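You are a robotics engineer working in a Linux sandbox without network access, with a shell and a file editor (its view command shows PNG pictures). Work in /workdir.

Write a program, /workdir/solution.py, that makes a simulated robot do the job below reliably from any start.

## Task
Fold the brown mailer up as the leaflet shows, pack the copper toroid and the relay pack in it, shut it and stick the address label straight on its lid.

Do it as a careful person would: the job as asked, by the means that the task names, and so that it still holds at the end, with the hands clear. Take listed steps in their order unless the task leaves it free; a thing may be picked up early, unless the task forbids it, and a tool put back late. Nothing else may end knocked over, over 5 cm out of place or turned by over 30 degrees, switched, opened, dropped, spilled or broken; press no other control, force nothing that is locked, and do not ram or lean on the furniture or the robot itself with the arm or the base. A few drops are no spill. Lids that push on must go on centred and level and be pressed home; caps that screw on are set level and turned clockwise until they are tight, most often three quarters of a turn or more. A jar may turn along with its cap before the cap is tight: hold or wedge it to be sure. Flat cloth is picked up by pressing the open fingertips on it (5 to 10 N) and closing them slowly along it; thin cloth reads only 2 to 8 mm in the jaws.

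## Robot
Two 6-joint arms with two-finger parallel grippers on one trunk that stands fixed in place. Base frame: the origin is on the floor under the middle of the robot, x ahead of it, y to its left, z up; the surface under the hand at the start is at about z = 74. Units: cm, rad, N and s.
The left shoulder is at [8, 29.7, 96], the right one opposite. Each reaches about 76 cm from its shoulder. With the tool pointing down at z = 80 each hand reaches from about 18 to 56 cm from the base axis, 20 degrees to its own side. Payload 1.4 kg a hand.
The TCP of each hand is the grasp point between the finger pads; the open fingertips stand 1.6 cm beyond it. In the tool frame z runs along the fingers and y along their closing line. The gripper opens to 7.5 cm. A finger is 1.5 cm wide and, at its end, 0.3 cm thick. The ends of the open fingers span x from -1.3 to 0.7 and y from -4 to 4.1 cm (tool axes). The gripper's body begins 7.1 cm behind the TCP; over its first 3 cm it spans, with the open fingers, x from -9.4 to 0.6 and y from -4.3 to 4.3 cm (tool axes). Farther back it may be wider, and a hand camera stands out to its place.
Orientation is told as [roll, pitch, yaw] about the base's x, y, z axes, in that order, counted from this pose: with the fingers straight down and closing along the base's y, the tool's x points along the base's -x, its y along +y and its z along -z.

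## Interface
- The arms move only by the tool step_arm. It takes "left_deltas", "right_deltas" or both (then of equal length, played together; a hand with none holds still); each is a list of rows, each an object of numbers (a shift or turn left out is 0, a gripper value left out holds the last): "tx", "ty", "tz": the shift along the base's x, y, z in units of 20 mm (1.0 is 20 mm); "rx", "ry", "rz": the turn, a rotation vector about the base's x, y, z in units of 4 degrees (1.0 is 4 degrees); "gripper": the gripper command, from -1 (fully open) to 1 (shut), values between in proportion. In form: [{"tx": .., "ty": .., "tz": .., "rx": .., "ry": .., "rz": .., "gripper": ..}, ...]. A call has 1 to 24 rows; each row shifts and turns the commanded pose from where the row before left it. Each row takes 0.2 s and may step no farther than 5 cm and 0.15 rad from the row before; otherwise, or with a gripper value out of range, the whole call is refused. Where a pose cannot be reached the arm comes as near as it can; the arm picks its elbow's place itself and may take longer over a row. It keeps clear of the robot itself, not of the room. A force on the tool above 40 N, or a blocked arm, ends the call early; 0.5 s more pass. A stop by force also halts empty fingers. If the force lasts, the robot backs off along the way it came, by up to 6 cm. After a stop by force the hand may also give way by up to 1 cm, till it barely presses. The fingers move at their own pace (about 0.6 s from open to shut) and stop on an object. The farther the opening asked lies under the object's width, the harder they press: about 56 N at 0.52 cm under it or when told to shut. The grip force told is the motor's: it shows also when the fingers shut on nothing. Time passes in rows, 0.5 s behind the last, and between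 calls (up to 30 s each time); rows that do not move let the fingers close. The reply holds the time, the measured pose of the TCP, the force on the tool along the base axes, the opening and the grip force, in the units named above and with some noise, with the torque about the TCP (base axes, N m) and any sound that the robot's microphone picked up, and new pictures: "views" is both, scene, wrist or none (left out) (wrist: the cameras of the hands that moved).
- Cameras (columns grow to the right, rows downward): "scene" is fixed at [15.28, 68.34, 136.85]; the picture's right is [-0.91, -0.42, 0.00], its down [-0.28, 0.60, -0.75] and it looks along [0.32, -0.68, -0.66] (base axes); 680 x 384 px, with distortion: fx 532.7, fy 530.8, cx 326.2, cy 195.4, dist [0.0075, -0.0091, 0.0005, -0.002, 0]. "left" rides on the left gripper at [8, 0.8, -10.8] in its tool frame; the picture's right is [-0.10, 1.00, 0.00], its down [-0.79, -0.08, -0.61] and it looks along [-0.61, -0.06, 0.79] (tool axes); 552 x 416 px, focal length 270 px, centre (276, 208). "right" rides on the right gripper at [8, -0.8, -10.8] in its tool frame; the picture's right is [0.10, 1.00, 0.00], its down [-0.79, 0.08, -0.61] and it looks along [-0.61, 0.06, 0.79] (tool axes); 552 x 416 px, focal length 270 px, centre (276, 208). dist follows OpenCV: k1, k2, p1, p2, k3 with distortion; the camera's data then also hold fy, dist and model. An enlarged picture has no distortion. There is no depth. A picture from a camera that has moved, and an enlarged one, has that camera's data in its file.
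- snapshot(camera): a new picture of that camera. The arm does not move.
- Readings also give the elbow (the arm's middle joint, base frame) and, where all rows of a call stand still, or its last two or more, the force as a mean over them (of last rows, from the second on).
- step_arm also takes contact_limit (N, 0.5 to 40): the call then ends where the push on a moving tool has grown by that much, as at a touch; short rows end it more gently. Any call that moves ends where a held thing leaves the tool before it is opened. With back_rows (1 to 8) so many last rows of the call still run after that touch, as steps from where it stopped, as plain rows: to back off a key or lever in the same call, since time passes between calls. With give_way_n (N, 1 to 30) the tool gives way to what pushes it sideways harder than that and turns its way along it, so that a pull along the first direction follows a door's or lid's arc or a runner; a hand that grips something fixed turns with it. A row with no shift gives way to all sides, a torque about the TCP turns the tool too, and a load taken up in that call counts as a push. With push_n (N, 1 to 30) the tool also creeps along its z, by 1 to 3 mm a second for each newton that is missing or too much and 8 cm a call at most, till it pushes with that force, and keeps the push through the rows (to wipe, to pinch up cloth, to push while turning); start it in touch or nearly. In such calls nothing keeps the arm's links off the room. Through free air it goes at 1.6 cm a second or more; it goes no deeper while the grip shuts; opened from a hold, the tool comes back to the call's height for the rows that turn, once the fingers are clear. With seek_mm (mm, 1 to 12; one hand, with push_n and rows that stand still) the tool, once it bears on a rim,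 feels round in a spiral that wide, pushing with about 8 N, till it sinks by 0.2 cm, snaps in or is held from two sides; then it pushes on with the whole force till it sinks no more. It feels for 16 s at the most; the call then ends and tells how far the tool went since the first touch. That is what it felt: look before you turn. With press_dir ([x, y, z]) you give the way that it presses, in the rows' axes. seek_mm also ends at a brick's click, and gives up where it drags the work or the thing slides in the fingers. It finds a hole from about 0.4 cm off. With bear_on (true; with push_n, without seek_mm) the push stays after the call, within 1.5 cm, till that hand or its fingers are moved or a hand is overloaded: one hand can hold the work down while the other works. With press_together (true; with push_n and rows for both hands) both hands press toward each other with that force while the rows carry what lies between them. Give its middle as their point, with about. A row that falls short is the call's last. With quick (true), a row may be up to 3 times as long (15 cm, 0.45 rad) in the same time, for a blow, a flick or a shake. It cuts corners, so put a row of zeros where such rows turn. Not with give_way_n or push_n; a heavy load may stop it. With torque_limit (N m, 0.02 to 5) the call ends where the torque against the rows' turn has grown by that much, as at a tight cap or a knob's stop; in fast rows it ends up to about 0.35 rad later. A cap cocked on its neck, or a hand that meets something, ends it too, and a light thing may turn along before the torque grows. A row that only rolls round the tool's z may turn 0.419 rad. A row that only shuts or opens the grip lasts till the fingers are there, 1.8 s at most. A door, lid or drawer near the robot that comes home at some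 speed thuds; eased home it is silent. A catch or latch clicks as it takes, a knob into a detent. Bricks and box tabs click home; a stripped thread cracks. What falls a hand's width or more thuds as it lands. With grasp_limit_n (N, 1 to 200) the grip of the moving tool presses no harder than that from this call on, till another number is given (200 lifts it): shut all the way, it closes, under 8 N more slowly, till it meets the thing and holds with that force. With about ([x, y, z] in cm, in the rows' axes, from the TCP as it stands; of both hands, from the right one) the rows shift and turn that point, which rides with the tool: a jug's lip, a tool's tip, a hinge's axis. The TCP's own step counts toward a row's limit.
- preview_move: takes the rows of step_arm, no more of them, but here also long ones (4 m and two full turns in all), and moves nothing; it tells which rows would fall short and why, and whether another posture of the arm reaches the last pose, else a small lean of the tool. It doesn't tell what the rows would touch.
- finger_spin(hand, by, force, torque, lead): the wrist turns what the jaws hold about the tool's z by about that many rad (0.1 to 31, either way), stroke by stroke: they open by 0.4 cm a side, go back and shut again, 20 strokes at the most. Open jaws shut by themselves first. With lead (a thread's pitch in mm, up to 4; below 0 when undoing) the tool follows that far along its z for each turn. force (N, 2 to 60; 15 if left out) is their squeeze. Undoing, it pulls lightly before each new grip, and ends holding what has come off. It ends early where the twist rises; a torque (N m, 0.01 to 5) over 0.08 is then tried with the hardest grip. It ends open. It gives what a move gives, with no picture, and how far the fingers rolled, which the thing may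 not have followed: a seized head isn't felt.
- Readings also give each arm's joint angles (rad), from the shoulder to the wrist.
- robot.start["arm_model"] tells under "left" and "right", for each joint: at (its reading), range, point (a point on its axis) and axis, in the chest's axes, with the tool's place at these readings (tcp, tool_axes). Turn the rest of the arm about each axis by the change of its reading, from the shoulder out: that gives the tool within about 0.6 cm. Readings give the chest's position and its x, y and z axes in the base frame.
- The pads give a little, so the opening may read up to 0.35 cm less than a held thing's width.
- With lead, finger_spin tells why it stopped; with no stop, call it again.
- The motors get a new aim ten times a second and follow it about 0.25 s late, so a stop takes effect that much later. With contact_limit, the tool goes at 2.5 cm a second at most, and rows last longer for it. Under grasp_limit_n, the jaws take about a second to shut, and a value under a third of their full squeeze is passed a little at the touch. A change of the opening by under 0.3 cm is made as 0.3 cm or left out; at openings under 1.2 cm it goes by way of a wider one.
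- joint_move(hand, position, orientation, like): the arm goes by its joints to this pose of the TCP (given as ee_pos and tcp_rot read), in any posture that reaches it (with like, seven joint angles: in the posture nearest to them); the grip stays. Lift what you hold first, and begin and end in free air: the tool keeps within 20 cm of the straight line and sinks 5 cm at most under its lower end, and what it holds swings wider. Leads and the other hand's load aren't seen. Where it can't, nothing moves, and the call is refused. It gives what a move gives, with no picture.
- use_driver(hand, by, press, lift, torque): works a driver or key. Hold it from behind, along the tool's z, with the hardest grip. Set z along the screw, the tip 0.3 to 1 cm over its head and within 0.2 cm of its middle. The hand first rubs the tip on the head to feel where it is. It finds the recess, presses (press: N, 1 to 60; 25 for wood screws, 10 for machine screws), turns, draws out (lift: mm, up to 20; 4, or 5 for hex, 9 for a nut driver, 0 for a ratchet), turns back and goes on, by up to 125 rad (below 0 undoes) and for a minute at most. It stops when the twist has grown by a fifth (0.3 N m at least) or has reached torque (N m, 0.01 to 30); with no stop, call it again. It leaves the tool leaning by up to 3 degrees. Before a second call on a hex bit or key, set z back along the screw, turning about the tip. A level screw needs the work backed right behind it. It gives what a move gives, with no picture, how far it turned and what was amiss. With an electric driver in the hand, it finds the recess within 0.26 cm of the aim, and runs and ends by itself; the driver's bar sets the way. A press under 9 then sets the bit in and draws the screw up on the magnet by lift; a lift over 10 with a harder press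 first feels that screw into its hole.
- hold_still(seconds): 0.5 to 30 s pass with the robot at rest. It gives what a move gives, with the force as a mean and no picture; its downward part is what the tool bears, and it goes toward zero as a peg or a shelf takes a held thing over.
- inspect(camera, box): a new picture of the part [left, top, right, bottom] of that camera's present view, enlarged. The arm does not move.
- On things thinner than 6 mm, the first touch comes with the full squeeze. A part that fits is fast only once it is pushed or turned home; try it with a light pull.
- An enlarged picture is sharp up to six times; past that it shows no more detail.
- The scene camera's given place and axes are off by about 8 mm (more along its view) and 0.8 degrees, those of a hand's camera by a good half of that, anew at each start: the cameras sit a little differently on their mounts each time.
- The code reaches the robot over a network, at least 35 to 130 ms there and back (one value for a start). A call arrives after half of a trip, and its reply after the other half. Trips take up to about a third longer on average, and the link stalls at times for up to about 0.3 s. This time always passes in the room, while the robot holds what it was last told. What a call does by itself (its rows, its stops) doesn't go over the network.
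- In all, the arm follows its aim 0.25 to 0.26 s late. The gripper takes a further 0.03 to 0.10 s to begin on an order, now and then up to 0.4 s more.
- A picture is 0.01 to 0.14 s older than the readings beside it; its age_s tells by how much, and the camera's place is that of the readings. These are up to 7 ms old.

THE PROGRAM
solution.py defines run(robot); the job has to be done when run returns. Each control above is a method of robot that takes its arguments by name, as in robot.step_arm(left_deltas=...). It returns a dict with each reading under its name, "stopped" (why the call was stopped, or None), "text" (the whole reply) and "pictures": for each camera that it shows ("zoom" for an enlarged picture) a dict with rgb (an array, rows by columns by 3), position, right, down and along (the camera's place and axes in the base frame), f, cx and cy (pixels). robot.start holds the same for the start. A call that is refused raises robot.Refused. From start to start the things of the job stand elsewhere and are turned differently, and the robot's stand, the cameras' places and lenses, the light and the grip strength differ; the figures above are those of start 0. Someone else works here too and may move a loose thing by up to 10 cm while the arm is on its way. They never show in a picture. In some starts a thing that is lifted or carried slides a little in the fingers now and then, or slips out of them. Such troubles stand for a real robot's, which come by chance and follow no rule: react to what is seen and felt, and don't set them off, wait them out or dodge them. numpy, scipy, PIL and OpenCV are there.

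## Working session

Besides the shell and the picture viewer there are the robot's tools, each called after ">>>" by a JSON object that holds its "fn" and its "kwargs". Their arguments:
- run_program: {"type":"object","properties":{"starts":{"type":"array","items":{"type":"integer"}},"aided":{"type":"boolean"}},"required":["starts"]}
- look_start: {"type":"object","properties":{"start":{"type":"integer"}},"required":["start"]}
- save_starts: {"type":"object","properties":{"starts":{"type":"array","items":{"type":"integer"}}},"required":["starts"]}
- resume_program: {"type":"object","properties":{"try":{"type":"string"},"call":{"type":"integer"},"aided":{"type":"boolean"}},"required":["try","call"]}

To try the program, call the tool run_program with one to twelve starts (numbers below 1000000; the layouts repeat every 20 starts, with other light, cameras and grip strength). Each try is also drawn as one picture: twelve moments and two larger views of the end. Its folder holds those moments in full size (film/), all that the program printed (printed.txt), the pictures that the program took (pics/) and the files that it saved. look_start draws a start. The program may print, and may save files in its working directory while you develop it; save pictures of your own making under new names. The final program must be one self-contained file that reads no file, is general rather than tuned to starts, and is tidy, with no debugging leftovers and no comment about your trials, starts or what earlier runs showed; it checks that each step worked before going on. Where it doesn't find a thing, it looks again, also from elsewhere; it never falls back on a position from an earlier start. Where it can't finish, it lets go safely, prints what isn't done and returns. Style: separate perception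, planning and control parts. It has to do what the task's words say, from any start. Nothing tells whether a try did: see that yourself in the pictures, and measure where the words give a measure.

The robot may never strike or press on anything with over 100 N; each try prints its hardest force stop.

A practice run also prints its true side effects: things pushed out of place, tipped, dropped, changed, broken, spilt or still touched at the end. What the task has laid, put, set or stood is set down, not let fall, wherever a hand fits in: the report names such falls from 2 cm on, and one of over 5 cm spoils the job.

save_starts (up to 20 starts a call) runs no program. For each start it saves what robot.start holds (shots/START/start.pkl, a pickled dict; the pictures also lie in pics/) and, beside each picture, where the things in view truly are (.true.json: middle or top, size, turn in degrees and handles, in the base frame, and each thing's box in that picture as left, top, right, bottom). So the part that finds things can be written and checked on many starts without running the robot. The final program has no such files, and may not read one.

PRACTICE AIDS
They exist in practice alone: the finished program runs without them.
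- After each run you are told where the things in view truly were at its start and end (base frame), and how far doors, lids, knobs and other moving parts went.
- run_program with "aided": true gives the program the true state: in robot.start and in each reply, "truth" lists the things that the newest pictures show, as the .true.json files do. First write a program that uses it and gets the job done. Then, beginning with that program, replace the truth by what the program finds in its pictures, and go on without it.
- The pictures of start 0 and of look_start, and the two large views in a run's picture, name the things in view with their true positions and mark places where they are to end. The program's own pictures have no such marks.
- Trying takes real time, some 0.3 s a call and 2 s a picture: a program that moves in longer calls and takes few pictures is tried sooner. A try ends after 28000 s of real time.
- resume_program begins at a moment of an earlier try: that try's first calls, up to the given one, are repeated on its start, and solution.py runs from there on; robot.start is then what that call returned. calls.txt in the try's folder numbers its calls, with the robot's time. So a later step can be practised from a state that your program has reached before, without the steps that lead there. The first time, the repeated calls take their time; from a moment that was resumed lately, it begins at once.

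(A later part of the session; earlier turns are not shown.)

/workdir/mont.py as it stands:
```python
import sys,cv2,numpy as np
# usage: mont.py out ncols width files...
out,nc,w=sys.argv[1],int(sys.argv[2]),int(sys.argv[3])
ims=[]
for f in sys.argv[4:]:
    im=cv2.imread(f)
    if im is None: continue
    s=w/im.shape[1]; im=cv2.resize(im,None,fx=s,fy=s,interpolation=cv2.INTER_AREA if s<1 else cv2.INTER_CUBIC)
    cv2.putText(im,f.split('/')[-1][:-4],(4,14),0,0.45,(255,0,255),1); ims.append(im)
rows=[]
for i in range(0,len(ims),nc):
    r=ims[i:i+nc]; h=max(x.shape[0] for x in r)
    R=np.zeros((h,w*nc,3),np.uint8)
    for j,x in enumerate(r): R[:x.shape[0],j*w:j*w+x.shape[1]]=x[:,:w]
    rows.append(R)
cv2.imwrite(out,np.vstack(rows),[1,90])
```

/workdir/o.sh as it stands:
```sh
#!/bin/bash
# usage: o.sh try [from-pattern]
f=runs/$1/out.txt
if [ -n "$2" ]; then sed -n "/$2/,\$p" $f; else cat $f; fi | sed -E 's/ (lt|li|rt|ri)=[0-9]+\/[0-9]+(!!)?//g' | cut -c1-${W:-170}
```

```bash
cd /workdir && sed -n '/^57[0-9] /p;/^58[0-5] /p' runs/135_start121/log.txt; ls runs/135_start121 | grep -E "s5[6-8]"; cat src/40_control.py
```

```text
570 1128.9 r2 [33.83, 4.76, 78.77] w0.00 f[4.1, -2.7, 6.2] | [42.57, -8.53, 94.05] w4.98 f[0.6, 1.9, 2.4]
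572 1131.3 r7 [33.81, 4.78, 78.77] w0.00 f[4.4, -2.0, 5.6] | [42.55, -5.58, 91.94] w4.98 f[-0.6, -0.7, 2.5]
573 1132.9 r5 [33.85, 4.79, 78.76] w0.00 f[4.4, -2.0, 6.4] | [42.48, -5.49, 91.91] w0.21 f[-2.2, -1.3, 1.6]
574 1135.0 l7r7 [34.96, 4.36, 82.12] w0.00 f[-5.8, -0.8, 2.1] | [45.61, -5.24, 90.96] w0.21 f[7.1, 0.2, 1.1]
575 1138.9 l15r15 [36.69, 4.65, 82.65] w0.00 f[-6.5, -1.5, 1.2] | [45.91, -5.1, 88.55] w0.21 f[-1.8, -2.5, 5.4]
576 1164.5 hold_still [36.84, 4.68, 82.65] w0.00 f[-5.2, 0.0, 1.4] | [46.03, -5.09, 88.56] w0.21 f[-2.3, -1.5, 5.0]
577 1167.1 l9r9 [33.95, 4.06, 80.06] w0.00 f[6.7, -1.1, -2.3] | [39.41, -5.33, 91.03] w2.02 f[4.1, 2.1, -2.4]
578 1168.8 r5 [33.94, 4.06, 80.06] w0.00 f[5.8, 0.0, -1.7] | [37.09, -7.97, 91.86] w2.02 f[4.0, 4.0, -4.5]
579 1170.2 l4 [34.04, 3.83, 80.3] w3.15 f[-0.3, 2.0, -3.2] | [37.09, -7.99, 91.9] w2.02 f[2.9, 4.9, -4.4]
580 1171.7 l4 [32.63, 10.0, 82.5] w3.20 f[-1.0, -1.1, -3.6] | [37.09, -8.0, 91.89] w2.02 f[3.9, 4.2, -3.5]
581 1177.7 l24r24 [29.19, 12.14, 97.0] w0.00 f[0.6, 1.3, -3.5] | [33.45, -9.45, 95.84] w0.00 f[-1.3, -2.3, -4.3]
582 1179.3 l5r5 [28.0, 13.3, 98.72] w0.00 f[2.4, 1.0, -3.0] | [28.7, -11.64, 98.88] w0.00 f[0.7, -2.5, -4.0]
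s564_obs_left.jpg
s564_obs_right.jpg
s564_obs_scene.jpg
s567_look_left.jpg
s571_look_right.jpg
s585_obs_left.jpg
s585_obs_right.jpg
s585_obs_scene.jpg
s589_look_left.jpg
# ---------------------------------------------------------------- control

JOINT_FRICTION = rad([0.42, 0.45, 0.5, 0.88, 1.0, 0.9])  # how far each joint trails its command without a load
LOAD_FRICTION = vec(0.15, 0.16, 0.165, 0.06, 0.1, 0.1)  # the share of its load that adds to that
SAG = 0.04  # the share of the arm's weight that the motors leave uncarried
JOINT_DELAY = vec(0, 0, 0, 0.9, 0.9, 0.8)  # rows by which the wrist follows later than the arm


class Arm:
    """One arm: turns true tool poses into commands, with its errors and friction allowed for."""

    def __init__(self, start, hand, belief):
        self.hand, self.belief = hand, belief
        self.kinematics = Kinematics(start, hand)
        self.drive, self.trim, self.lead = np.zeros((3, 6))
        self.width, self.lost = OPEN, False
        self.read(start)
        self.command = self.reading
        self.aim = self.q
        self.mount = inv(self.reading) @ Picture(start["pictures"][hand], hand).read

    def read(self, reply):
        self.reading = read_pose(reply, self.hand)
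        self.q = self.kinematics.solve(self.reading, self.kinematics.angles(reply))[0]
        self.opening = reply[self.hand + "_grip_width"]

    def forget_command(self):
        self.command, self.aim = self.reading, self.q

    def basis(self, q):
        return error_basis(self.kinematics, q, self.drive)

    def true_pose(self, q):
        return twisted(self.kinematics.chain(q)[0], self.belief.arm_error(self.hand, self.basis(q)))

    @property
    def tool(self):
        return self.true_pose(self.q)

    @property
    def goal(self):
        return self.true_pose(self.aim)

    def shortfalls(self):
        """By how much each joint's error keeps the two fingertips from their aims."""
        tool, points, axes = self.kinematics.chain(self.q)
        tips = apply(tool, [[0, s * self.width / 2, TIP] for s in (-1, 1)])
        return np.hstack([np.cross(axes, tip - points) for tip in tips]) * (self.aim - self.q)[:, None] / math.sqrt(2)

    @property
    def miss(self):
        return np.linalg.norm(self.shortfalls().sum(0))

    def weight(self, q):
        """By how much the arm's own weight would bend its joints."""
        return -100 * gravity_torques(*self.kinematics.chain(q)) / self.kinematics.STIFFNESS

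    def joints_for(self, target, seed):
        """Joint readings at which the tool is truly at the target, and the miss in cm."""
        q = seed
        for _ in range(2):
            error = self.belief.arm_error(self.hand, self.basis(q))
            q, miss = self.kinematics.solve(twisted(target, -error), q)
        return q, miss

    def correct(self):
        """Sets the leads so that the joints that are most to blame take out part of the last move's error."""
        error, shares = self.aim - self.q, self.shortfalls()
        off = shares @ unit(shares.sum(0)) > max(0.04, self.miss / 4)
        onward = np.clip(self.trim + 0.6 * error, -rad(1), rad(1))
        backward = -0.3 * np.sign(error) * (JOINT_FRICTION + LOAD_FRICTION * np.abs(self.weight(self.aim)))
        self.trim = np.where(off, np.where(error * self.drive > 0, onward, backward), self.trim)
        self.drive = np.where(off, np.sign(error), self.drive)

    def course(self, path):
        """The joint angles from the present aim through a list of steps."""
        angles = [self.aim]
        for step in path:
            q, miss = self.joints_for(step.target, angles[-1])
            if miss > 0.3:
                raise Trouble(f"out of the {self.hand} arm's reach")
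            angles.append(q)
        return angles

    def rows(self, path, angles):
        """The commands for a list of steps and their course, and one more in which the wrist comes to rest."""
        moves = np.diff(angles + angles[-1:] * 2, axis=0)
        ahead = JOINT_DELAY * (moves[:-1] + moves[1:]) / 2
        ahead[0] += JOINT_DELAY * moves[0] / 2
        rows = []
        for step, q, extra in zip(path + path[-1:], angles[1:] + angles[-1:], ahead):
            self.width = self.width if step.width is None else step.width
            rows.append(self.row(q, step.force, step.at, extra))
        return rows

    def row(self, q, force=None, at=None, ahead=0.0):
        """The next command on the way to these joint angles, while pushing with a force."""
        lead = np.zeros(6) if force is None else self.kinematics.lead(q, force, at)
        drive = np.clip(self.drive + (q - self.aim + 0.2 * (lead - self.lead)) / rad(0.05), -1, 1)
        self.trim = np.where(drive * self.drive > 0, self.trim, 0) * np.exp(-np.abs(q - self.aim) / rad(15))
        self.drive, self.aim, self.lead = drive, q, lead
        weight = self.weight(q)
        friction = JOINT_FRICTION + LOAD_FRICTION * np.abs(weight + lead)
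        q = q + 0.92 * drive * friction + SAG * weight + self.trim + lead + ahead
        target = self.kinematics.chain(np.clip(q, *(self.kinematics.limits + [0.004, -0.004]).T))[0]
        distance, angle = gap(self.command, target)
        target = blend(self.command, target, min(1.0, 4.9 / max(distance, 1e-9), 0.148 / max(angle, 1e-9)))
        shift = (target[:3, 3] - self.command[:3, 3]) / 2
        turn = deg(rotvec(target[:3, :3] @ self.command[:3, :3].T)) / 4
        self.command = target
        row = dict(zip(("tx", "ty", "tz", "rx", "ry", "rz"), map(float, np.r_[shift, turn])))
        row["gripper"] = float(np.clip(1 - 2 * self.width / OPEN, -1, 1))
        return row


class Rig:
    """The robot: both arms and the cameras."""

    def __init__(self, robot):
        self.robot, self.belief = robot, Belief()
        self.arms = {hand: Arm(robot.start, hand, self.belief) for hand in HANDS}
        self.room = Room({hand: arm.kinematics for hand, arm in self.arms.items()}, self.belief)
        self.reply, self.clicks = robot.start, 0

    def send(self, rows, **options):
        """One call; returns the number of rows that were played."""
        self.reply = self.robot.step_arm(**{hand + "_deltas": r for hand, r in rows.items()}, **options)
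        for arm in self.arms.values():
            arm.read(self.reply)
        self.clicks += "click" in str(self.reply.get("heard"))
        stop = self.reply["stopped"]
        for hand in rows if stop else ():
            self.arms[hand].forget_command()
        if "out of reach" in self.reply["text"]:
            for hand in rows:
                self.arms[hand].lost = True
            self.room.caution = min(self.room.caution + 0.4, 1.6)
            raise Trouble("a move fell short")
        if not stop:
            return len(next(iter(rows.values())))
        if "left the tool" not in stop:
            raise Trouble("a hand was stopped")
        row = re.search(r"row (\d+)", stop)
        return int(row[1]) if row else 1

    def play(self, paths, **options):
        """Plays lists of steps, one for each hand, together."""
        first, count = 0, max(map(len, paths.values()))
        while first < count:
            part = range(first, min(first + 23, count))
            steps = {hand: [path[min(i, len(path) - 1)] for i in part] for hand, path in paths.items()}
            courses = {hand: self.arms[hand].course(path) for hand, path in steps.items()}
            played = self.send({hand: self.arms[hand].rows(steps[hand], courses[hand]) for hand in paths}, **options)
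            first += min(played, len(part)) if not self.reply["stopped"] else max(1, min(played, len(part)) - 1)

    def grip(self, hand, width, limit=200):
        """Moves only the fingers, with a limit to their force, and waits for them."""
        self.arms[hand].width = width
        self.send({hand: [{"gripper": 1 - 2 * width / OPEN}] * 2}, grasp_limit_n=limit)

    def reset_command(self, hand):
        """In free air: has the robot take the hand's present pose for its command."""
        self.reply = self.robot.joint_move(hand=hand, position=self.reply[hand + "_ee_pos"], orientation=self.reply[hand + "_tcp_rot"],
                                           like=self.reply[hand + "_joint angles"])
        self.arms[hand].forget_command()
        self.arms[hand].read(self.reply)
        self.arms[hand].lost = False

    def line(self, start, end, speed=2.5, **step):
        distance, angle = gap(start, end)
        count = max(1, math.ceil(max(distance / speed, angle / min(0.1, speed * 0.06))))
        return [Step(blend(start, end, (i + 1) / count), **step) for i in range(count)]

    def go(self, speed=2.5, width=None, force=None, rest=0, **targets):
        """Straight moves of one or both hands."""
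        self.play({hand: self.line(self.arms[hand].goal, target, speed, width=width, force=force)
                   + [Step(target, width, force)] * rest for hand, target in targets.items()})

    def rise(self, hand, height):
        now = {other: self.room.postures(other, arm.goal).q for other, arm in self.arms.items()}
        stages = sweep(self.room, [now, {**now, hand: lifted(self.room, hand, self.arms[hand].goal, height)}], 3.5, 0.11)
        self.play({hand: [Step(stage[hand]) for stage in stages]})

    def travel(self, widths=None, **targets):
        """Takes one or both hands through free air to these poses; the fingers move on the way."""
        widths = widths or {}
        for hand in targets:
            if self.arms[hand].lost:
                self.reset_command(hand)
        card = apply(self.belief.box, mailer_points(self.belief.angles))
        jaws = {hand: (arm.width, widths.get(hand, arm.width)) for hand, arm in self.arms.items()}
        if any(self.room.postures(hand, tool).margin < 0 for hand, tool in targets.items()):
            raise Trouble("a place is out of reach")
        stages, clear = plan_route(self.room, {hand: arm.goal for hand, arm in self.arms.items()}, targets, jaws, card)
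        self.play({hand: [Step(stage[hand], jaws[hand][int(row >= clear)]) for row, stage in enumerate(stages)]
                   for hand in HANDS if hand in targets or hand in widths})

    def settle(self, *hands, within=0.12, tries=4):
        """In free air: corrects the hands until their fingertips are where they were sent."""
        for _ in range(tries):
            arms = [self.arms[hand] for hand in hands if self.arms[hand].miss > within]
            if not arms:
                break
            for arm in arms:
                arm.correct()
            self.send({arm.hand: [arm.row(arm.aim) for _ in range(2)] for arm in arms})

    def wrap_picture(self, data, source):
        picture = Picture(data, source)
        joints = [arm.kinematics.chain(arm.q)[1] for hand, arm in self.arms.items() if hand != source]
        picture.sleeves = np.vstack([np.linspace(points[i], points[i + 1], 12) for points in joints for i in (1, 2)])
        if source != "scene":
            arm = self.arms[source]
            picture.tool, picture.basis, picture.mount = arm.reading, arm.basis(arm.q), arm.mount
            picture.opening = arm.opening
        self.belief.place_camera(picture)
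        return picture

    def picture(self, source, box=None):
        if box is None:
            return self.wrap_picture(self.robot.snapshot(camera=source)["pictures"][source], source)
        reply = self.robot.inspect(camera=source, box=[int(v) for v in box])
        return self.wrap_picture(reply["pictures"]["zoom"], source)
```

```bash
cd /workdir && cat src/32_routes.py src/30_reach.py
```

```text
def rest_pose(hand, height=94.0):
    """A place for a hand that has nothing to do."""
    side = -SIDES[hand]
    return pose((36, 30 * side, height), aimed(Z - 0.2 * X, -X + 0.3 * side * Y))


def sweep(room, route, stride, turn):
    """Tool poses of both hands on the way through a list of joint angles, in steps of a given size."""
    stages = []
    for start, end in zip(route, route[1:]):
        poses = lambda share: {hand: room.kinematics[hand].chain(start[hand] + share * (end[hand] - start[hand]))[0] for hand in HANDS}
        coarse = [poses(share) for share in np.linspace(0, 1, 5)]
        steps = np.array([gap(a[hand], b[hand]) for a, b in zip(coarse, coarse[1:]) for hand in HANDS]) / [stride, turn]
        count = max(1, math.ceil(4 * steps.max()))
        stages += [poses((i + 1) / count) for i in range(count)]
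    return stages


def lifted(room, hand, tool, height):
    """Joint angles with the fingertips at least so high, as nearly over the given pose as the arm can."""
    rise = max(0.0, height - apply(tool, [0, 0, TIP])[2])
    inward = unit((room.kinematics[hand].points[0] - tool[:3, 3]) * [1, 1, 0])
    tilts = [turn_about(tool[:3, 3], np.cross(Z, inward) * rad(tilt)) @ tool for tilt in (0, 10, 20, 30, 40)]
    postures = room.postures(hand, [raised(option, rise) for option in tilts])
    return postures.q[np.argmax(postures.margin > rad(4))]


def plan_route(room, now, targets, widths, card):
    """Poses for both hands, row by row, from the present ones to the targets, clear of everything and slower where
    room is scant, and the row from which on the fingers may move; `widths` are their openings at the start and at the end."""
    goals = {**now, **targets}
    joints = lambda tools: {hand: room.postures(hand, tools[hand]).q for hand in HANDS}
    rests = joints({hand: rest_pose(hand) for hand in HANDS})
    top = max([card[:, 2].max()] + [TABLE_Z + 2]) + 2.5

    def candidates(now, goals):
        start, end = joints(now), joints(goals)
        yield [start, end]
        for height in (top, top + 4, top + 9):
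            up, over = ({hand: lifted(room, hand, tools[hand], height) if hand in targets else start[hand]
                         for hand in HANDS} for tools in (now, goals))
            yield [start, up, end]
            yield [start, over, end]
            yield [start, up, over, end]
            for hand in targets if len(targets) == 2 else ():
                yield [start, up, {**up, hand: over[hand]}, over, end]
            yield [start, up, {**up, **{hand: rests[hand] for hand in targets}}, over, end]

    def routes():
        """The plain ways first, then those on which a hand leaves or arrives along its fingers."""
        yield from candidates(now, goals)
        for back in (7, 13):
            for hand in targets:
                away, before = ({**tools, hand: tools[hand] @ pose(-back * Z)} for tools in (now, goals))
                yield from (route + [joints(goals)] for route in candidates(now, before))
                yield from ([joints(now)] + route for route in candidates(away, goals))

    def leeways(tools):
        shares = np.linspace(0, 1, len(tools))
        postures = {hand: room.postures(hand, [stage[hand] for stage in tools], np.interp(shares, [0.3, 0.6], widths[hand])) for hand in HANDS}
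        apart = clearance(postures["left"].centres, postures["right"].centres, postures["left"].radii)
        return np.array([room.leeway(hand, postures[hand], card) for hand in targets] + [apart - 0.5])

    def shortfall(route):
        lacks = np.maximum(needed[:, None] - leeways(sweep(room, route, 2.0, 0.15)), 0)
        return lacks.max() + 0.03 * lacks.sum()

    def bent(route, lack):
        """The route with its corners shifted at random, for as long as that gives more room."""
        random = np.random.default_rng(0)
        route = route[:1] + [{hand: a[hand] + (b[hand] - a[hand]) * share for hand in HANDS} for a, b in zip(route, route[1:]) for share in (0.5, 1)]
        for _ in range(500):
            trial, hand, first = list(route), random.choice(list(targets)), random.integers(1, len(route) - 1)
            shift = random.normal(0, rad(random.choice([3, 8])), 6)
            for i in range(first, min(first + random.integers(1, 4), len(route) - 1)):
                trial[i] = {**route[i], hand: route[i][hand] + shift}
            lack, route = min((lack, route), (shortfall(trial), trial), key=lambda pair: pair[0])
            if lack < 0.05:
                break
        return lack, route

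    needed, best = np.minimum(leeways([now, goals]).min(1) - 0.15, 1.5), (np.inf, None)
    for route in routes():
        best = min(best, (shortfall(route), route), key=lambda pair: pair[0])
        if best[0] == 0:
            break
    lack, route = best if best[0] < 0.15 else bent(best[1], best[0])
    if lack > 0.8:
        raise Trouble("no clear way for the hands")
    stages = sweep(room, route, 1.2, 0.037)
    paces, rows = 1 + np.digitize(minimum_filter1d(leeways(stages).min(0), 5), [2, 3.5]), [-1]
    while rows[-1] < len(stages) - 1:
        rows.append(min(rows[-1] + paces[rows[-1] + 1], len(stages) - 1))
    return [stages[row] for row in rows[1:]], np.searchsorted(rows[1:], len(stages) // 3)


def standing_card(frame, states, without=()):
    """Points of the panels that stand clear of the table, for each of these sets of hinge angles."""
    points = np.vstack([mailer_points(angles, [name for name in PANEL_NAMES if name not in without]) for angles in states])
    return apply(frame, points[points[:, 2] > 0.6])


def choose_hold(room, hand, frame, holds, stroke, states):
    """The first of these holds that leaves room for the other hand's stroke and for the panels it moves, or None."""
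    tools, touched = np.array([hold.tool for hold in holds]), holds[0].touched
    tilt = max(state.get("tilt", 0) for state in states) * isinstance(holds[0], FrontGrip)
    states = [{**state, "tilt": 0.0} for state in states] if tilt else states
    postures = room.postures(hand, frame @ np.stack([tools, [hold.approach for hold in holds]], 1), holds[0].width)
    fit = room.leeway(hand, postures, standing_card(frame, [states[0], states[-1]], touched)).min(1) > 0.6
    fit &= room.leeway(hand, room.postures(hand, frame @ tools), standing_card(frame, states, touched)) > 0.6
    fit &= room.leeway(hand, room.postures(hand, frame @ tilted(tilt) @ tools)) > 0.6
    worker = room.commanded(OTHER[hand], [step.within(frame) for step in stroke])
    for index in np.flatnonzero(fit):
        if clearance(postures.centres[index, :, None], worker.centres, worker.radii).min() > ARM_GAP:
            pushing = room.commanded(hand, [Step(holds[index].tool, force=holds[index].force).within(frame)])
            if min(room.body_leeway(hand, pushing).min() - 0.4, clearance(pushing.centres, worker.centres, worker.radii).min() - ARM_GAP) > room.caution:
                return holds[index]
    return None
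# ---------------------------------------------------------------- planning: what the arms can reach

WRIST = vec(-4.4, 0, -16.62)  # where the last two joints' axes meet, in the tool frame


def _between(a, b, count):
    return [np.asarray(a) + (np.asarray(b) - np.asarray(a)) * share for share in np.linspace(0, 1, count)]


def finger_section(back):
    """A finger's extent along the tool's x, and its thickness, so far behind its tip."""
    return -0.55 - 0.87 * back, 0.6, np.interp(back, [0, 2.6, 7], [0.28, 0.65, 2.1])


def _finger_balls():
    balls = []
    for back in (0.3, 1.1, 2.1, 3.3, 4.7, 6.2, 7.7):
        low, high, thickness = finger_section(back)
        radius = max(thickness / 2, 0.3)
        balls += [(x, thickness / 2, TIP - back, radius)
                  for x in np.linspace(low + radius, high - radius, 2 + int((high - low) / 2.2))]
    balls.append((-8.6, 1.1, -6.3, 1.15))
    return np.vstack([np.array(balls) * [1, side, 1, 1] for side in (-1, 1)])


# Balls that cover a hand with shut fingers (x, y, z in the tool frame, and radius); the fingers' come first, their racks' last.
FINGER_BALLS = len(_finger_balls())
HAND_BALLS = np.vstack(
    [_finger_balls()] + [(x, y, -8.2, 1.0) for x in (-8.6, -5.9, -3.2, -0.4) for y in (-3.5, -1.2, 1.2, 3.5)]
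    + [(-4.4, 0, -12.5, 3.3), (*WRIST, 4.0)] + _between((1.5, 0, -11.7, 0.9), (8.7, 0, -11.7, 1.7), 4)
    + [(-8.4, -4.8, -8.2, 0.7), (-0.6, 4.8, -8.2, 0.7)])
JAW_SIDES = np.r_[np.sign(HAND_BALLS[:FINGER_BALLS, 1]), np.zeros(len(HAND_BALLS) - FINGER_BALLS - 2), 1, -1]


class Postures:
    """Closed-form joint angles of one arm for an array of tool poses, and balls that cover the arm."""

    UPPER, FORE, FORE_SKEW, LINK = 26.4, 25.22, rad(13.76), 7.39

    def __init__(self, kinematics, tools, widths=0.0):
        side = -SIDES[kinematics.hand]
        column, shoulder_z = kinematics.points[0], kinematics.points[1, 2]
        axes, origin = tools[..., :3, :3], tools[..., :3, 3]
        wrist = origin + axes @ WRIST
        away = (wrist - column) * [1, 1, 0]
        distance = np.linalg.norm(away, axis=-1)
        out = away / distance[..., None]
        across = np.cross(Z, out)
        dot = lambda a, b: np.sum(a * b, -1)
        in_plane = lambda angle: out * np.sin(angle)[..., None] + Z * np.cos(angle)[..., None]
        along = axes[..., 2]
        dip = (np.arctan2(dot(along, out), along[..., 2]) + rad(80)) % rad(360) - rad(80)
        link, knuckle = in_plane(dip), in_plane(dip + rad(90))
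        r, z = distance - self.LINK * np.sin(dip) - 2.0, wrist[..., 2] - self.LINK * np.cos(dip) - shoulder_z
        bend = np.arccos(np.clip((r ** 2 + z ** 2 - self.UPPER ** 2 - self.FORE ** 2) / (2 * self.UPPER * self.FORE), -1, 1))
        lift = np.arctan2(r, z) - np.arctan2(self.FORE * np.sin(bend), self.UPPER + self.FORE * np.cos(bend))
        elbow = bend + self.FORE_SKEW
        spin = np.arctan2(-side * dot(axes[..., 0], np.cross(along, knuckle)), dot(axes[..., 0], knuckle))
        self.q = np.stack([-side * np.arctan2(out[..., 1], out[..., 0]), lift, elbow, dip - lift - elbow,
                           np.arccos(np.clip(-side * dot(along, across), -1, 1)), spin], -1)
        low, high = kinematics.limits.T
        self.margin = np.minimum(np.minimum(self.q - low, high - self.q).min(-1), bend - rad(33))

        fourth, fore = wrist - self.LINK * link, in_plane(lift + bend)
        arm = (_between(fourth - 24 * fore, fourth - 5 * fore, 6) + [fourth - 1.1 * across, fourth + 1.1 * across]
               + _between(fourth + 2 * link - 5.2 * knuckle, wrist - 6.2 * knuckle, 3))
        own = HAND_BALLS[:, :3] + (np.asarray(widths)[..., None] / 2 * JAW_SIDES)[..., None] * Y
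        hand = origin[..., None, :] + own @ np.swapaxes(axes, -1, -2)
        self.centres = np.concatenate([hand, np.stack(arm, -2)], -2)
        self.radii = np.r_[HAND_BALLS[:, 3], [3.0] * 6, [4.3] * 2, [3.7] * 3]


def clearance(a, b, radii):
    """Least distance between two sets of balls; leading axes broadcast."""
    apart = np.linalg.norm(a[..., :, None, :] - b[..., None, :, :], axis=-1)
    return (apart - radii[:, None] - radii[None, :]).min((-1, -2))


TIP_CORNERS = np.array([(x, y, TIP) for x in (-0.55, 0.6) for y in (-0.28, 0.28)])
ARM_GAP = 1.5


def tip_corner(axes, direction):
    """The corner of the shut fingertips that lies farthest along a direction."""
    return TIP_CORNERS[np.argmax(TIP_CORNERS @ axes.T @ direction)]


class Block:
    """An obstacle: a box with a pose and half sizes."""

    def __init__(self, place, half):
        self.place, self.half = place, np.asarray(half, float)

    def distance(self, points):
        beyond = np.abs(apply(inv(self.place), points)) - self.half
        return np.linalg.norm(np.maximum(beyond, 0), axis=-1) + np.minimum(beyond.max(-1), 0)


class Room:
    """What the arms have to keep clear of."""

    BEAM = Block(pose((0, 0, 81)), (16.6, 43, 5.3))

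    def __init__(self, kinematics, belief):
        self.kinematics, self.belief, self.things = kinematics, belief, {}
        self.caution = 0.0  # more distance to keep from the robot itself, after it has refused a move

    def without(self, *names):
        room = copy.copy(self)
        room.things = {name: thing for name, thing in self.things.items() if name not in names}
        return room

    def postures(self, hand, tools, widths=0.0):
        return Postures(self.kinematics[hand], np.asarray(tools), widths)

    def commanded(self, hand, steps):
        """The postures that the motors are sent to for these steps: off by the arm's errors, and farther in a push."""
        arm, tools = self.kinematics[hand], []
        for step, q in zip(steps, self.postures(hand, [step.target for step in steps]).q):
            tool = step.target if step.force is None else arm.chain(q + arm.lead(q, step.force, step.at))[0]
            tools.append(twisted(tool, -self.belief.arm_error(hand, error_basis(arm, q, 0))))
        return self.postures(hand, tools, [step.width or 0 for step in steps])

    def body_leeway(self, hand, postures):
        """For each posture, how far (cm) it stays from the robot's body and from the joints' limits."""
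        centres, radii, own = postures.centres, postures.radii, slice(len(HAND_BALLS))
        column = np.linalg.norm((centres[..., own, :] - self.kinematics[hand].points[0])[..., :2], axis=-1)
        return np.minimum.reduce([(self.BEAM.distance(centres) - radii).min(-1), (column - radii[own] - 8).min(-1),
                                  deg(postures.margin) / 5])

    def leeway(self, hand, postures, card=None):
        """The same, with the table, the things on it and these points of card counted in."""
        centres, radii, body = postures.centres, postures.radii, slice(FINGER_BALLS, None)
        gaps = [self.body_leeway(hand, postures), (centres[..., body, 2] - radii[body] - TABLE_Z).min(-1)]
        gaps += [(block.distance(centres) - radii).min(-1) for block in self.things.values()]
        if card is not None and len(card):
            gaps.append((cKDTree(card).query(centres, distance_upper_bound=9)[0] - radii).min(-1))
        return np.minimum.reduce(gaps)

    def allows(self, hand, stroke, card, margin=0.4):
        """Whether a hand can go through these steps."""
        postures = self.postures(hand, [step.target for step in stroke], [step.width or 0 for step in stroke])
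        return (self.leeway(hand, postures, card).min() > margin
                and self.body_leeway(hand, self.commanded(hand, stroke)).min() > 0.6 + self.caution)
```

```bash
cd /workdir && for s in 121:564 135:456 124:815 131:583 125:471 133:585 123:500 126:564 154:519; do t=${s%:*}; n=${s#*:}; echo "== $t"; W=200 ./o.sh 135_start$t "TASK tuck" | awk '/^TASK lid/{exit} {print}' | grep -E "look|obs|pushed"; p=$(W=200 ./o.sh 135_start$t "TASK tuck" | grep -m1 -o "pushed\[[0-9]*" | tr -dc 0-9); for k in $((p-3)) $((p+1)) $((p+2)) $((p+3)) $((p+4)) $((p+5)); do grep "^$k " runs/135_start$t/log.txt; done; done; cat src/10_mailer.py | sed -n 1,91p
```

```text
== 121
  look[567] box [ 37.5   0.8 -92.1] err [-0.1  0.3 -0.1]
  look[571] box [ 37.    1.  -91.1] err [-0.5  0.5  0.9] TILT 3 lg=88/91
     pushed[576] r tip [ 5.1  9.9 13.6] w 0.21 f [-1.8, -2.5, 5.4]  
  obs[585] box [  32.7    3.3 -108.9] err [-0.1  0.2  0.1] tuck=55/55 lg=73/92!! rg=87/86
573 1132.9 r5 [33.85, 4.79, 78.76] w0.00 f[4.4, -2.0, 6.4] | [42.48, -5.49, 91.91] w0.21 f[-2.2, -1.3, 1.6]
577 1167.1 l9r9 [33.95, 4.06, 80.06] w0.00 f[6.7, -1.1, -2.3] | [39.41, -5.33, 91.03] w2.02 f[4.1, 2.1, -2.4]
578 1168.8 r5 [33.94, 4.06, 80.06] w0.00 f[5.8, 0.0, -1.7] | [37.09, -7.97, 91.86] w2.02 f[4.0, 4.0, -4.5]
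579 1170.2 l4 [34.04, 3.83, 80.3] w3.15 f[-0.3, 2.0, -3.2] | [37.09, -7.99, 91.9] w2.02 f[2.9, 4.9, -4.4]
580 1171.7 l4 [32.63, 10.0, 82.5] w3.20 f[-1.0, -1.1, -3.6] | [37.09, -8.0, 91.89] w2.02 f[3.9, 4.2, -3.5]
581 1177.7 l24r24 [29.19, 12.14, 97.0] w0.00 f[0.6, 1.3, -3.5] | [33.45, -9.45, 95.84] w0.00 f[-1.3, -2.3, -4.3]
== 135
  look[458] box [ 36.7   0.5 -94.9] err [0.8 0.9 1.1] lg=91/93
  look[461] box [ 36.2   0.6 -95.5] err [0.4 0.9 0.5] TILT 2 lg=88/93!!
     pushed[466] r tip [ 5.4 10.6 13.3] w 0.20 f [-2.3, -1.9, 6.4]  
  obs[475] box [  32.4    2.7 -111.9] err [0.8 0.7 1.1] tuck=57/56 lg=73/93!! rg=87/86
463 911.1 r5 [32.4, 3.76, 79.06] w0.00 f[4.7, -2.2, 6.4] | [40.49, -7.59, 90.72] w0.23 f[-0.9, -2.2, 2.2]
467 944.9 l9r9 [32.58, 3.09, 80.34] w0.00 f[4.9, -0.7, -2.6] | [38.25, -7.35, 88.87] w2.00 f[4.1, 0.7, -3.2]
468 946.5 r5 [32.56, 3.09, 80.34] w0.00 f[4.9, -0.7, -1.9] | [36.27, -10.29, 89.51] w2.00 f[2.8, 2.2, -3.4]
469 947.8 l4 [32.68, 2.86, 80.65] w3.16 f[0.4, 1.4, -1.4] | [36.23, -10.31, 89.47] w2.00 f[2.5, 3.2, -2.7]
470 949.2 l4 [31.44, 9.24, 82.58] w3.19 f[0.7, -1.5, -3.6] | [36.22, -10.32, 89.46] w2.00 f[2.9, 2.2, -2.5]
471 955.0 l24r24 [29.83, 9.83, 95.31] w0.00 f[-0.1, 0.6, -4.9] | [36.34, -9.76, 91.61] w0.00 f[1.1, -1.1, -5.5]
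== 124
  look[819] box [ 37.5   0.4 -93.5] err [0.  0.7 0.5]
  look[822] box [ 37.1   0.5 -95. ] err [-0.4  0.7  0. ] TILT 3 front=88/91
     pushed[827] r tip [ 5.8 10.8 13.2] w 0.21 f [1.3, -0.2, 6.2]  
  obs[836] box [  33.6    2.4 -105.8] err [0.5 0.1 7.2] tuck=56/59 lg=72/88!! rg=87/84
824 1542.5 r5 [34.14, 3.62, 79.0] w0.00 f[4.4, -2.2, 6.9] | [41.42, -7.72, 90.97] w0.23 f[-0.4, -4.5, 2.7]
828 1576.5 l9r9 [34.33, 3.12, 80.19] w0.00 f[6.7, -1.2, -2.0] | [39.02, -7.46, 89.57] w2.01 f[5.4, 1.0, -4.4]
829 1578.1 r5 [34.32, 3.12, 80.18] w0.00 f[5.2, 0.5, -1.1] | [36.85, -9.99, 90.46] w2.01 f[3.0, 4.0, -5.0]
830 1579.5 l4 [34.53, 2.99, 80.53] w3.15 f[-2.4, 2.5, 0.4] | [36.85, -10.01, 90.44] w2.01 f[2.4, 3.6, -4.3]
831 1580.9 l4 [32.97, 9.28, 82.21] w3.19 f[-1.2, -1.1, -3.5] | [36.84, -10.02, 90.43] w2.01 f[1.6, 4.0, -3.8]
832 1586.7 l24r24 [31.26, 10.22, 95.23] w0.00 f[0.3, 0.5, -4.3] | [37.02, -9.67, 92.47] w0.00 f[-0.1, -0.9, -5.1]
== 131
  look[587] box [ 36.3   3.2 -94.5] err [-1.6 -0.6 -1.5] front=89/92 tuck=-1/1
  look[591] box [ 35.6   3.4 -93.7] err [-2.  -0.4 -0.7] TILT 3 lg=86/91
     pushed[596] r tip [ 5.3 11.  13.3] w 0.21 f [-0.1, -1.0, 7.3]  
  obs[605] box [  32.     4.6 -106.9] err [-0.7 -1.4  4.1] tuck=57/60 lg=72/91!! rg=88/84
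593 1104.6 r5 [34.26, 7.35, 79.05] w0.00 f[4.4, -1.2, 6.4] | [41.27, -1.58, 93.43] w0.21 f[0.7, -1.5, 1.4]
597 1138.7 l9r9 [35.01, 6.66, 80.31] w0.00 f[6.1, 0.8, -2.0] | [36.95, -2.11, 93.68] w1.99 f[5.9, 2.9, -5.1]
598 1140.3 r5 [34.98, 6.65, 80.31] w0.00 f[5.4, 0.9, -1.0] | [34.72, -4.67, 94.93] w1.99 f[2.1, 5.2, -4.9]
599 1141.7 l4 [35.06, 6.38, 80.66] w3.15 f[-0.2, 1.1, -2.3] | [34.7, -4.72, 94.83] w1.99 f[2.4, 4.9, -4.0]
600 1143.2 l4 [33.34, 12.67, 82.41] w3.18 f[-0.8, -1.6, -3.3] | [34.7, -4.73, 94.82] w1.99 f[2.1, 4.3, -5.4]
601 1149.0 l24r24 [28.96, 15.29, 97.32] w0.00 f[6.6, 0.1, 2.7] | [31.3, -5.62, 98.36] w0.00 f[2.0, -0.5, -3.9]
== 125
  look[473] box [ 37.6   0.8 -97.7] err [ 0.  -0.7 -0.7] lg=91/94
  look[477] box [ 37.6   0.8 -97.6] err [-0.2 -0.5 -0.6] TILT 1 lg=91/94
     pushed[482] r tip [ 5.3 10.6 13.3] w 0.20 f [-0.5, 0.1, 6.0]  
  obs[491] box [ 37.5   1.8 -98.1] err [ 0.  -0.7 -1.1] tuck=59/56 lg=91/94 rg=87/87
479 952.4 r5 [33.71, 6.41, 78.28] w0.26 f[3.6, 0.1, 5.1] | [41.45, -5.86, 92.39] w0.20 f[-1.6, -2.5, 1.6]
483 986.4 l9r9 [34.03, 6.48, 78.5] w0.26 f[5.8, -0.1, -3.9] | [38.08, -5.19, 90.75] w2.00 f[4.8, 2.6, -3.3]
484 987.9 r5 [34.01, 6.47, 78.5] w0.26 f[5.1, 1.1, -4.1] | [35.68, -7.73, 91.81] w2.00 f[1.6, 4.8, -4.6]
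485 989.3 l4 [33.53, 6.06, 78.68] w3.16 f[-0.7, 0.8, -3.7] | [35.65, -7.76, 91.75] w2.00 f[3.2, 4.5, -4.7]
486 990.7 l4 [33.97, 11.64, 82.34] w3.16 f[-0.4, -0.4, -3.5] | [35.64, -7.77, 91.74] w2.00 f[2.8, 5.2, -4.6]
487 996.4 l24r24 [29.37, 14.3, 97.37] w0.00 f[4.8, -0.9, 2.9] | [30.02, -10.14, 97.44] w0.00 f[-1.3, 1.3, -3.7]
== 133
  look[589] box [ 37.4   3.1 -91.5] err [0.8 0.1 0.5]
  look[593] box [ 37.5   3.1 -90.4] err [0.8 0.1 0.6] TILT 1
     pushed[598] r tip [ 5.3  9.6 13.6] w 0.20 f [-3.7, -4.4, 6.1]  
  obs[607] box [ 37.1   4.1 -91.2] err [ 0.8  0.2 -0.2] tuck=60/59 lg=90/92 rg=89/89
595 1170.4 r5 [32.15, 7.09, 78.16] w0.25 f[3.7, 0.3, 6.3] | [41.29, -4.02, 91.56] w0.20 f[-0.2, -1.7, 2.8]
599 1204.6 l9r9 [32.41, 7.13, 78.38] w0.25 f[5.1, 0.9, -3.2] | [38.97, -3.91, 89.28] w2.00 f[4.7, 1.4, -4.3]
600 1206.5 r5 [32.38, 7.12, 78.38] w0.25 f[4.1, -0.3, -3.2] | [37.16, -6.9, 90.11] w2.00 f[3.6, 3.4, -5.5]
601 1208.0 l4 [31.98, 6.82, 78.47] w3.15 f[0.3, 1.5, -4.9] | [37.11, -6.93, 90.06] w2.00 f[3.9, 2.8, -4.4]
602 1209.5 l4 [31.61, 12.4, 81.87] w3.15 f[-0.1, -1.5, -3.4] | [37.12, -6.92, 90.05] w2.00 f[4.0, 3.4, -5.3]
603 1215.4 l24r24 [30.41, 13.51, 94.94] w0.00 f[-0.1, 1.8, -4.7] | [36.89, -6.26, 92.4] w0.00 f[-0.2, -1.6, -4.6]
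== 123
  look[504] box [ 34.8   1.  -90.8] err [0.1 1.  1.2]
  look[506] box [ 35.    1.1 -90.2] err [-0.2  1.   0.8] TILT 2
     pushed[511] r tip [ 5.5 10.4 12.9] w 0.20 f [0.8, -1.2, 5.1]  
  obs[520] box [ 34.4   2.5 -91.9] err [0.1 1.1 2.1] tuck=58/58 lg=90/92 rg=87/87
508 990.3 r5 [29.84, 3.36, 79.96] w0.26 f[3.0, 0.1, 4.7] | [40.03, -7.15, 90.3] w0.23 f[-1.8, -2.7, 2.2]
512 1024.3 l9r9 [30.31, 3.25, 80.17] w0.26 f[1.6, 1.6, 4.6] | [38.01, -6.68, 88.56] w2.01 f[4.2, 1.6, -3.8]
513 1025.9 r5 [30.3, 3.24, 80.17] w0.26 f[0.6, 1.8, 3.6] | [36.36, -10.06, 89.52] w2.01 f[1.8, 2.2, 0.1]
514 1027.3 l4 [29.8, 3.2, 80.17] w3.23 f[1.1, -1.1, -5.7] | [36.2, -10.11, 89.36] w2.01 f[0.1, 1.6, 1.3]
515 1028.7 l4 [29.63, 9.04, 83.46] w3.23 f[-2.2, -1.9, -4.5] | [36.19, -10.11, 89.35] w2.01 f[1.8, 1.4, 1.3]
516 1034.5 l24r24 [28.59, 9.66, 96.43] w0.00 f[1.7, 0.2, -3.5] | [35.72, -9.33, 91.73] w0.00 f[1.0, -0.7, -4.7]
== 126
  look[568] box [ 37.3  -0.3 -93.1] err [-0.8 -0.1 -1.1]
  look[572] box [ 36.8  -0.3 -92. ] err [-1.2 -0.1  0. ] TILT 3
     pushed[577] r tip [ 5.7 10.8 13.3] w 0.22 f [1.3, 0.7, 4.8]  
  obs[586] box [  32.7    2.3 -111.2] err [-0.7 -0.1 -0.2] front=89/88 tuck=57/57 lg=73/90!! rg=87/87
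574 1133.0 r5 [34.77, 3.26, 78.66] w0.00 f[4.1, -2.3, 6.2] | [42.34, -6.38, 91.83] w0.22 f[0.6, -1.8, 2.2]
578 1167.1 l9r9 [35.26, 2.84, 79.78] w0.00 f[4.8, -0.4, -1.9] | [39.41, -6.51, 91.72] w2.00 f[5.5, -0.4, -3.0]
579 1168.7 r5 [35.25, 2.84, 79.78] w0.00 f[4.7, 0.3, -1.8] | [37.53, -9.55, 92.33] w2.00 f[3.9, 4.6, -5.9]
580 1170.1 l4 [35.55, 2.73, 80.16] w3.15 f[-0.5, 1.1, -2.8] | [37.5, -9.55, 92.24] w2.00 f[2.8, 3.6, -5.5]
581 1171.5 l4 [33.45, 9.1, 81.79] w3.19 f[-0.1, -1.5, -3.6] | [37.49, -9.56, 92.23] w2.00 f[3.8, 2.9, -5.5]
582 1177.3 l24r24 [31.72, 9.8, 95.12] w0.00 f[1.1, 0.0, -3.2] | [37.85, -8.94, 94.42] w0.00 f[0.0, -2.4, -4.8]
== 154
  look[523] box [ 33.    1.  -94.4] err [-0.3  0.  -0.4]
  obs[533] box [ 36.7  -0.2 -93.4] err [-0.3  0.1 -0.4] lid=3/5 lg=84/84 rg=87/86
  look[537] box [ 36.7  -0.3 -93.4] err [-0.3  0.  -0.4]
  look[541] box [ 37.1  -0.2 -92.8] err [-0.5  0.1  0.2] TILT 1
     pushed[546] l tip [-5.4 11.4 12.5] w 0.22 f [2.8, 1.2, 3.3]  
  obs[554] box [ 36.6  -1.  -89.8] err [-0.4  0.   0.2] tuck=59/58 lg=84/84 rg=87/86
543 1081.5 l5 [47.08, 5.77, 90.57] w0.22 f[8.5, 1.4, -0.5] | [32.05, -3.76, 79.18] w0.24 f[3.4, 0.3, 5.0]
547 1116.4 l10r10 [44.3, 5.81, 90.48] w2.00 f[5.3, -1.7, -2.9] | [32.25, -3.67, 79.36] w0.24 f[2.5, -2.4, 4.1]
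548 1118.0 l5 [43.31, 9.07, 91.73] w2.00 f[6.3, -2.4, -3.3] | [32.24, -3.66, 79.36] w0.24 f[3.3, -2.2, 3.2]
549 1119.5 r4 [43.29, 9.07, 91.71] w2.00 f[5.8, -2.5, -4.3] | [31.96, -3.38, 79.47] w3.26 f[1.2, -0.6, -4.1]
550 1120.9 r4 [43.28, 9.07, 91.71] w2.00 f[6.0, -2.5, -2.2] | [31.2, -9.14, 82.54] w3.26 f[2.9, 2.2, -2.1]
551 1126.4 l22r22 [30.56, 12.4, 98.71] w0.00 f[1.1, 0.6, -3.0] | [30.69, -12.81, 98.66] w0.00 f[1.7, -1.9, -4.6]
# ---------------------------------------------------------------- the mailer's shape
# Its frame: origin under the middle of the base, x to the right, y to the back, z up.

CARD = 0.15
HALF_LENGTH, HALF_WIDTH, HEIGHT = 8.83, 4.55, 5.62
SIDES = {"left": -1, "right": 1}


def _mirrored(half):
    return half + [(-u, v) for u, v in reversed(half)]


def _panels():
    """name: (parent, point on the hinge, hinge axis, outline when flat)."""
    notch = [(1.1 * math.cos(a), -10.2 + 1.1 * math.sin(a)) for a in rad([0, 25, 50, 77])]
    tuck = [(5.07 + 2.2 * math.cos(a), 21.82 + 2.2 * math.sin(a)) for a in rad([0, 22.5, 45, 67.5, 90])]
    panels = {
        "base": (None, (0, 0), X, _mirrored([(8.83, -4.55), (8.83, 4.55)])),
        "front": ("base", (0, -4.55), -X, _mirrored(notch[::-1] + [(8.6, -10.2), (8.6, -4.55)])),
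        "back": ("base", (0, 4.55), X, _mirrored([(8.6, 4.55), (8.6, 10.17)])),
        "lid": ("back", (0, 10.17), X, _mirrored([(7.8, 10.17), (7.8, 18.98)])),
        "tuck": ("lid", (0, 18.88), X, _mirrored([(7.27, 18.88)] + tuck)),
    }
    ear = [(8.5, 4.9), (12.25, 4.9), (12.66, 5.3), (12.66, 8.39), (10.2, 9.85), (8.5, 9.97)]
    wing = [(7.7, 10.45), (8.6, 10.6), (9.6, 11.08), (10.64, 11.92), (11.6, 13.0), (12.44, 14.2), (12.44, 16.62),
            (7.7, 18.42)]
    for side, s in SIDES.items():
        def add(name, parent, outline, hinge):
            points = [(s * u, v) for u, v in outline]
            panels[side + " " + name] = (parent, (s * hinge, 0), -s * Y, points[::s])
        add("outer", "base", [(8.83, -4.72), (14.52, -4.72), (14.52, 4.72), (8.83, 4.72)], 8.83)
        add("top", side + " outer", [(14.44, -4.3), (15.11, -4.3), (15.11, 4.3), (14.44, 4.3)], 14.44)
        add("inner", side + " top", [(15.11, -4.28), (20.58, -4.02), (20.58, 4.02), (15.11, 4.28)], 15.11)
        add("back ear", "back", ear, 8.5)
        add("front ear", "front", [(u, -v) for u, v in reversed(ear)], 8.5)
        add("wing", "lid", wing, 7.7)
    return {name: (parent, vec(*hinge, CARD / 2), axis, np.array([(u, v, CARD / 2) for u, v in outline]))
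            for name, (parent, hinge, axis, outline) in panels.items()}


PANELS = _panels()
PANEL_NAMES = list(PANELS)
HINGES = PANEL_NAMES[1:]


def tilted(angle):
    """The mailer's pose when it is tilted about its back edge."""
    return turn_about(HALF_WIDTH * Y, -angle * X)


def panel_poses(angles):
    """For each panel, the transform from the flat blank to its place at these hinge angles and this tilt."""
    poses = {"base": tilted(angles.get("tilt", 0.0))}
    for name in HINGES:
        parent, point, axis, _ = PANELS[name]
        angle = angles.get(name, 0.0)
        poses[name] = poses[parent] @ turn_about(point, axis * angle) if angle else poses[parent]
    return poses


def family(name):
    """A panel and all that hang on it."""
    return [name] + [member for child in HINGES if PANELS[child][0] == name for member in family(child)]


def _scatter(outline, spacing=0.8):
    edge = [a + (b - a) * share for a, b in zip(outline, np.roll(outline, -1, 0))
            for share in np.arange(0, 1, spacing / np.linalg.norm(b - a))]
    low, high = outline.min(0), outline.max(0)
    grid = np.array([(u, v, low[2]) for u in np.arange(low[0], high[0], spacing) for v in np.arange(low[1], high[1], spacing)])
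    return np.vstack([edge, grid[inside_polygon(outline, grid)]])


PANEL_POINTS = {name: _scatter(panel[3]) for name, panel in PANELS.items()}


def mailer_points(angles, names=PANEL_NAMES):
    """Points all over the named panels at these hinge angles."""
    poses = panel_poses(angles)
    return np.vstack([apply(poses[name], PANEL_POINTS[name]) for name in names])


def lies_flat(spot, angles):
    """Whether this spot of the blank still lies on the table."""
    poses, point = panel_poses(angles), vec(*spot, CARD / 2)[None]
    return any(inside_polygon(PANELS[name][3], point)[0] and apply(poses[name], point)[0, 2] < 0.6 for name in PANELS)


def slope(angles, name):
    """How far a panel has turned from the table."""
    return 0.0 if name == "base" else angles[name] + slope(angles, PANELS[name][0])
```

```bash
cd /workdir && python3 mont.py v/a.jpg 2 700 runs/135_start121/s567_look_left.jpg runs/135_start121/s571_look_right.jpg runs/135_start125/s473_look_left.jpg runs/135_start125/s477_look_right.jpg; sed -n '/^56[4-9] /p' runs/135_start121/log.txt; sed -n '/^47[1-6] /p' runs/135_start125/log.txt
```

```text
565 1121.4 l13r13 [32.94, 10.02, 82.25] w3.20 f[-2.0, -1.5, 3.6] | [42.88, -8.39, 94.47] w4.98 f[-8.9, 0.9, -1.4]
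566 1122.5 l2 [33.08, 10.03, 82.31] w3.20 f[-5.5, -1.3, 1.7] | [42.9, -8.39, 94.48] w4.98 f[-8.1, 0.3, -1.2]
568 1126.8 l15 [33.85, 4.75, 78.78] w0.00 f[5.4, -2.9, 5.6] | [42.98, -8.39, 94.52] w4.98 f[-7.5, -0.5, -1.4]
569 1127.8 r2 [33.84, 4.76, 78.78] w0.00 f[4.8, -1.2, 5.6] | [42.95, -8.38, 94.5] w4.98 f[1.0, 0.9, 2.8]
472 942.3 l14r14 [34.35, 11.6, 82.28] w3.19 f[0.1, -1.0, 4.2] | [41.04, -8.59, 94.76] w4.96 f[-8.1, 0.6, -2.2]
474 946.7 l15 [33.72, 6.41, 78.28] w0.26 f[4.7, 0.4, 5.7] | [41.25, -8.58, 94.93] w4.96 f[-7.3, -0.7, -1.0]
475 947.7 r2 [33.72, 6.41, 78.28] w0.26 f[5.2, 0.2, 5.7] | [41.19, -8.6, 94.85] w4.96 f[-0.2, 0.7, 2.6]
476 948.6 r2 [33.72, 6.41, 78.28] w0.26 f[5.3, 0.4, 5.3] | [41.08, -8.64, 94.73] w4.96 f[0.3, 0.9, 2.6]
```

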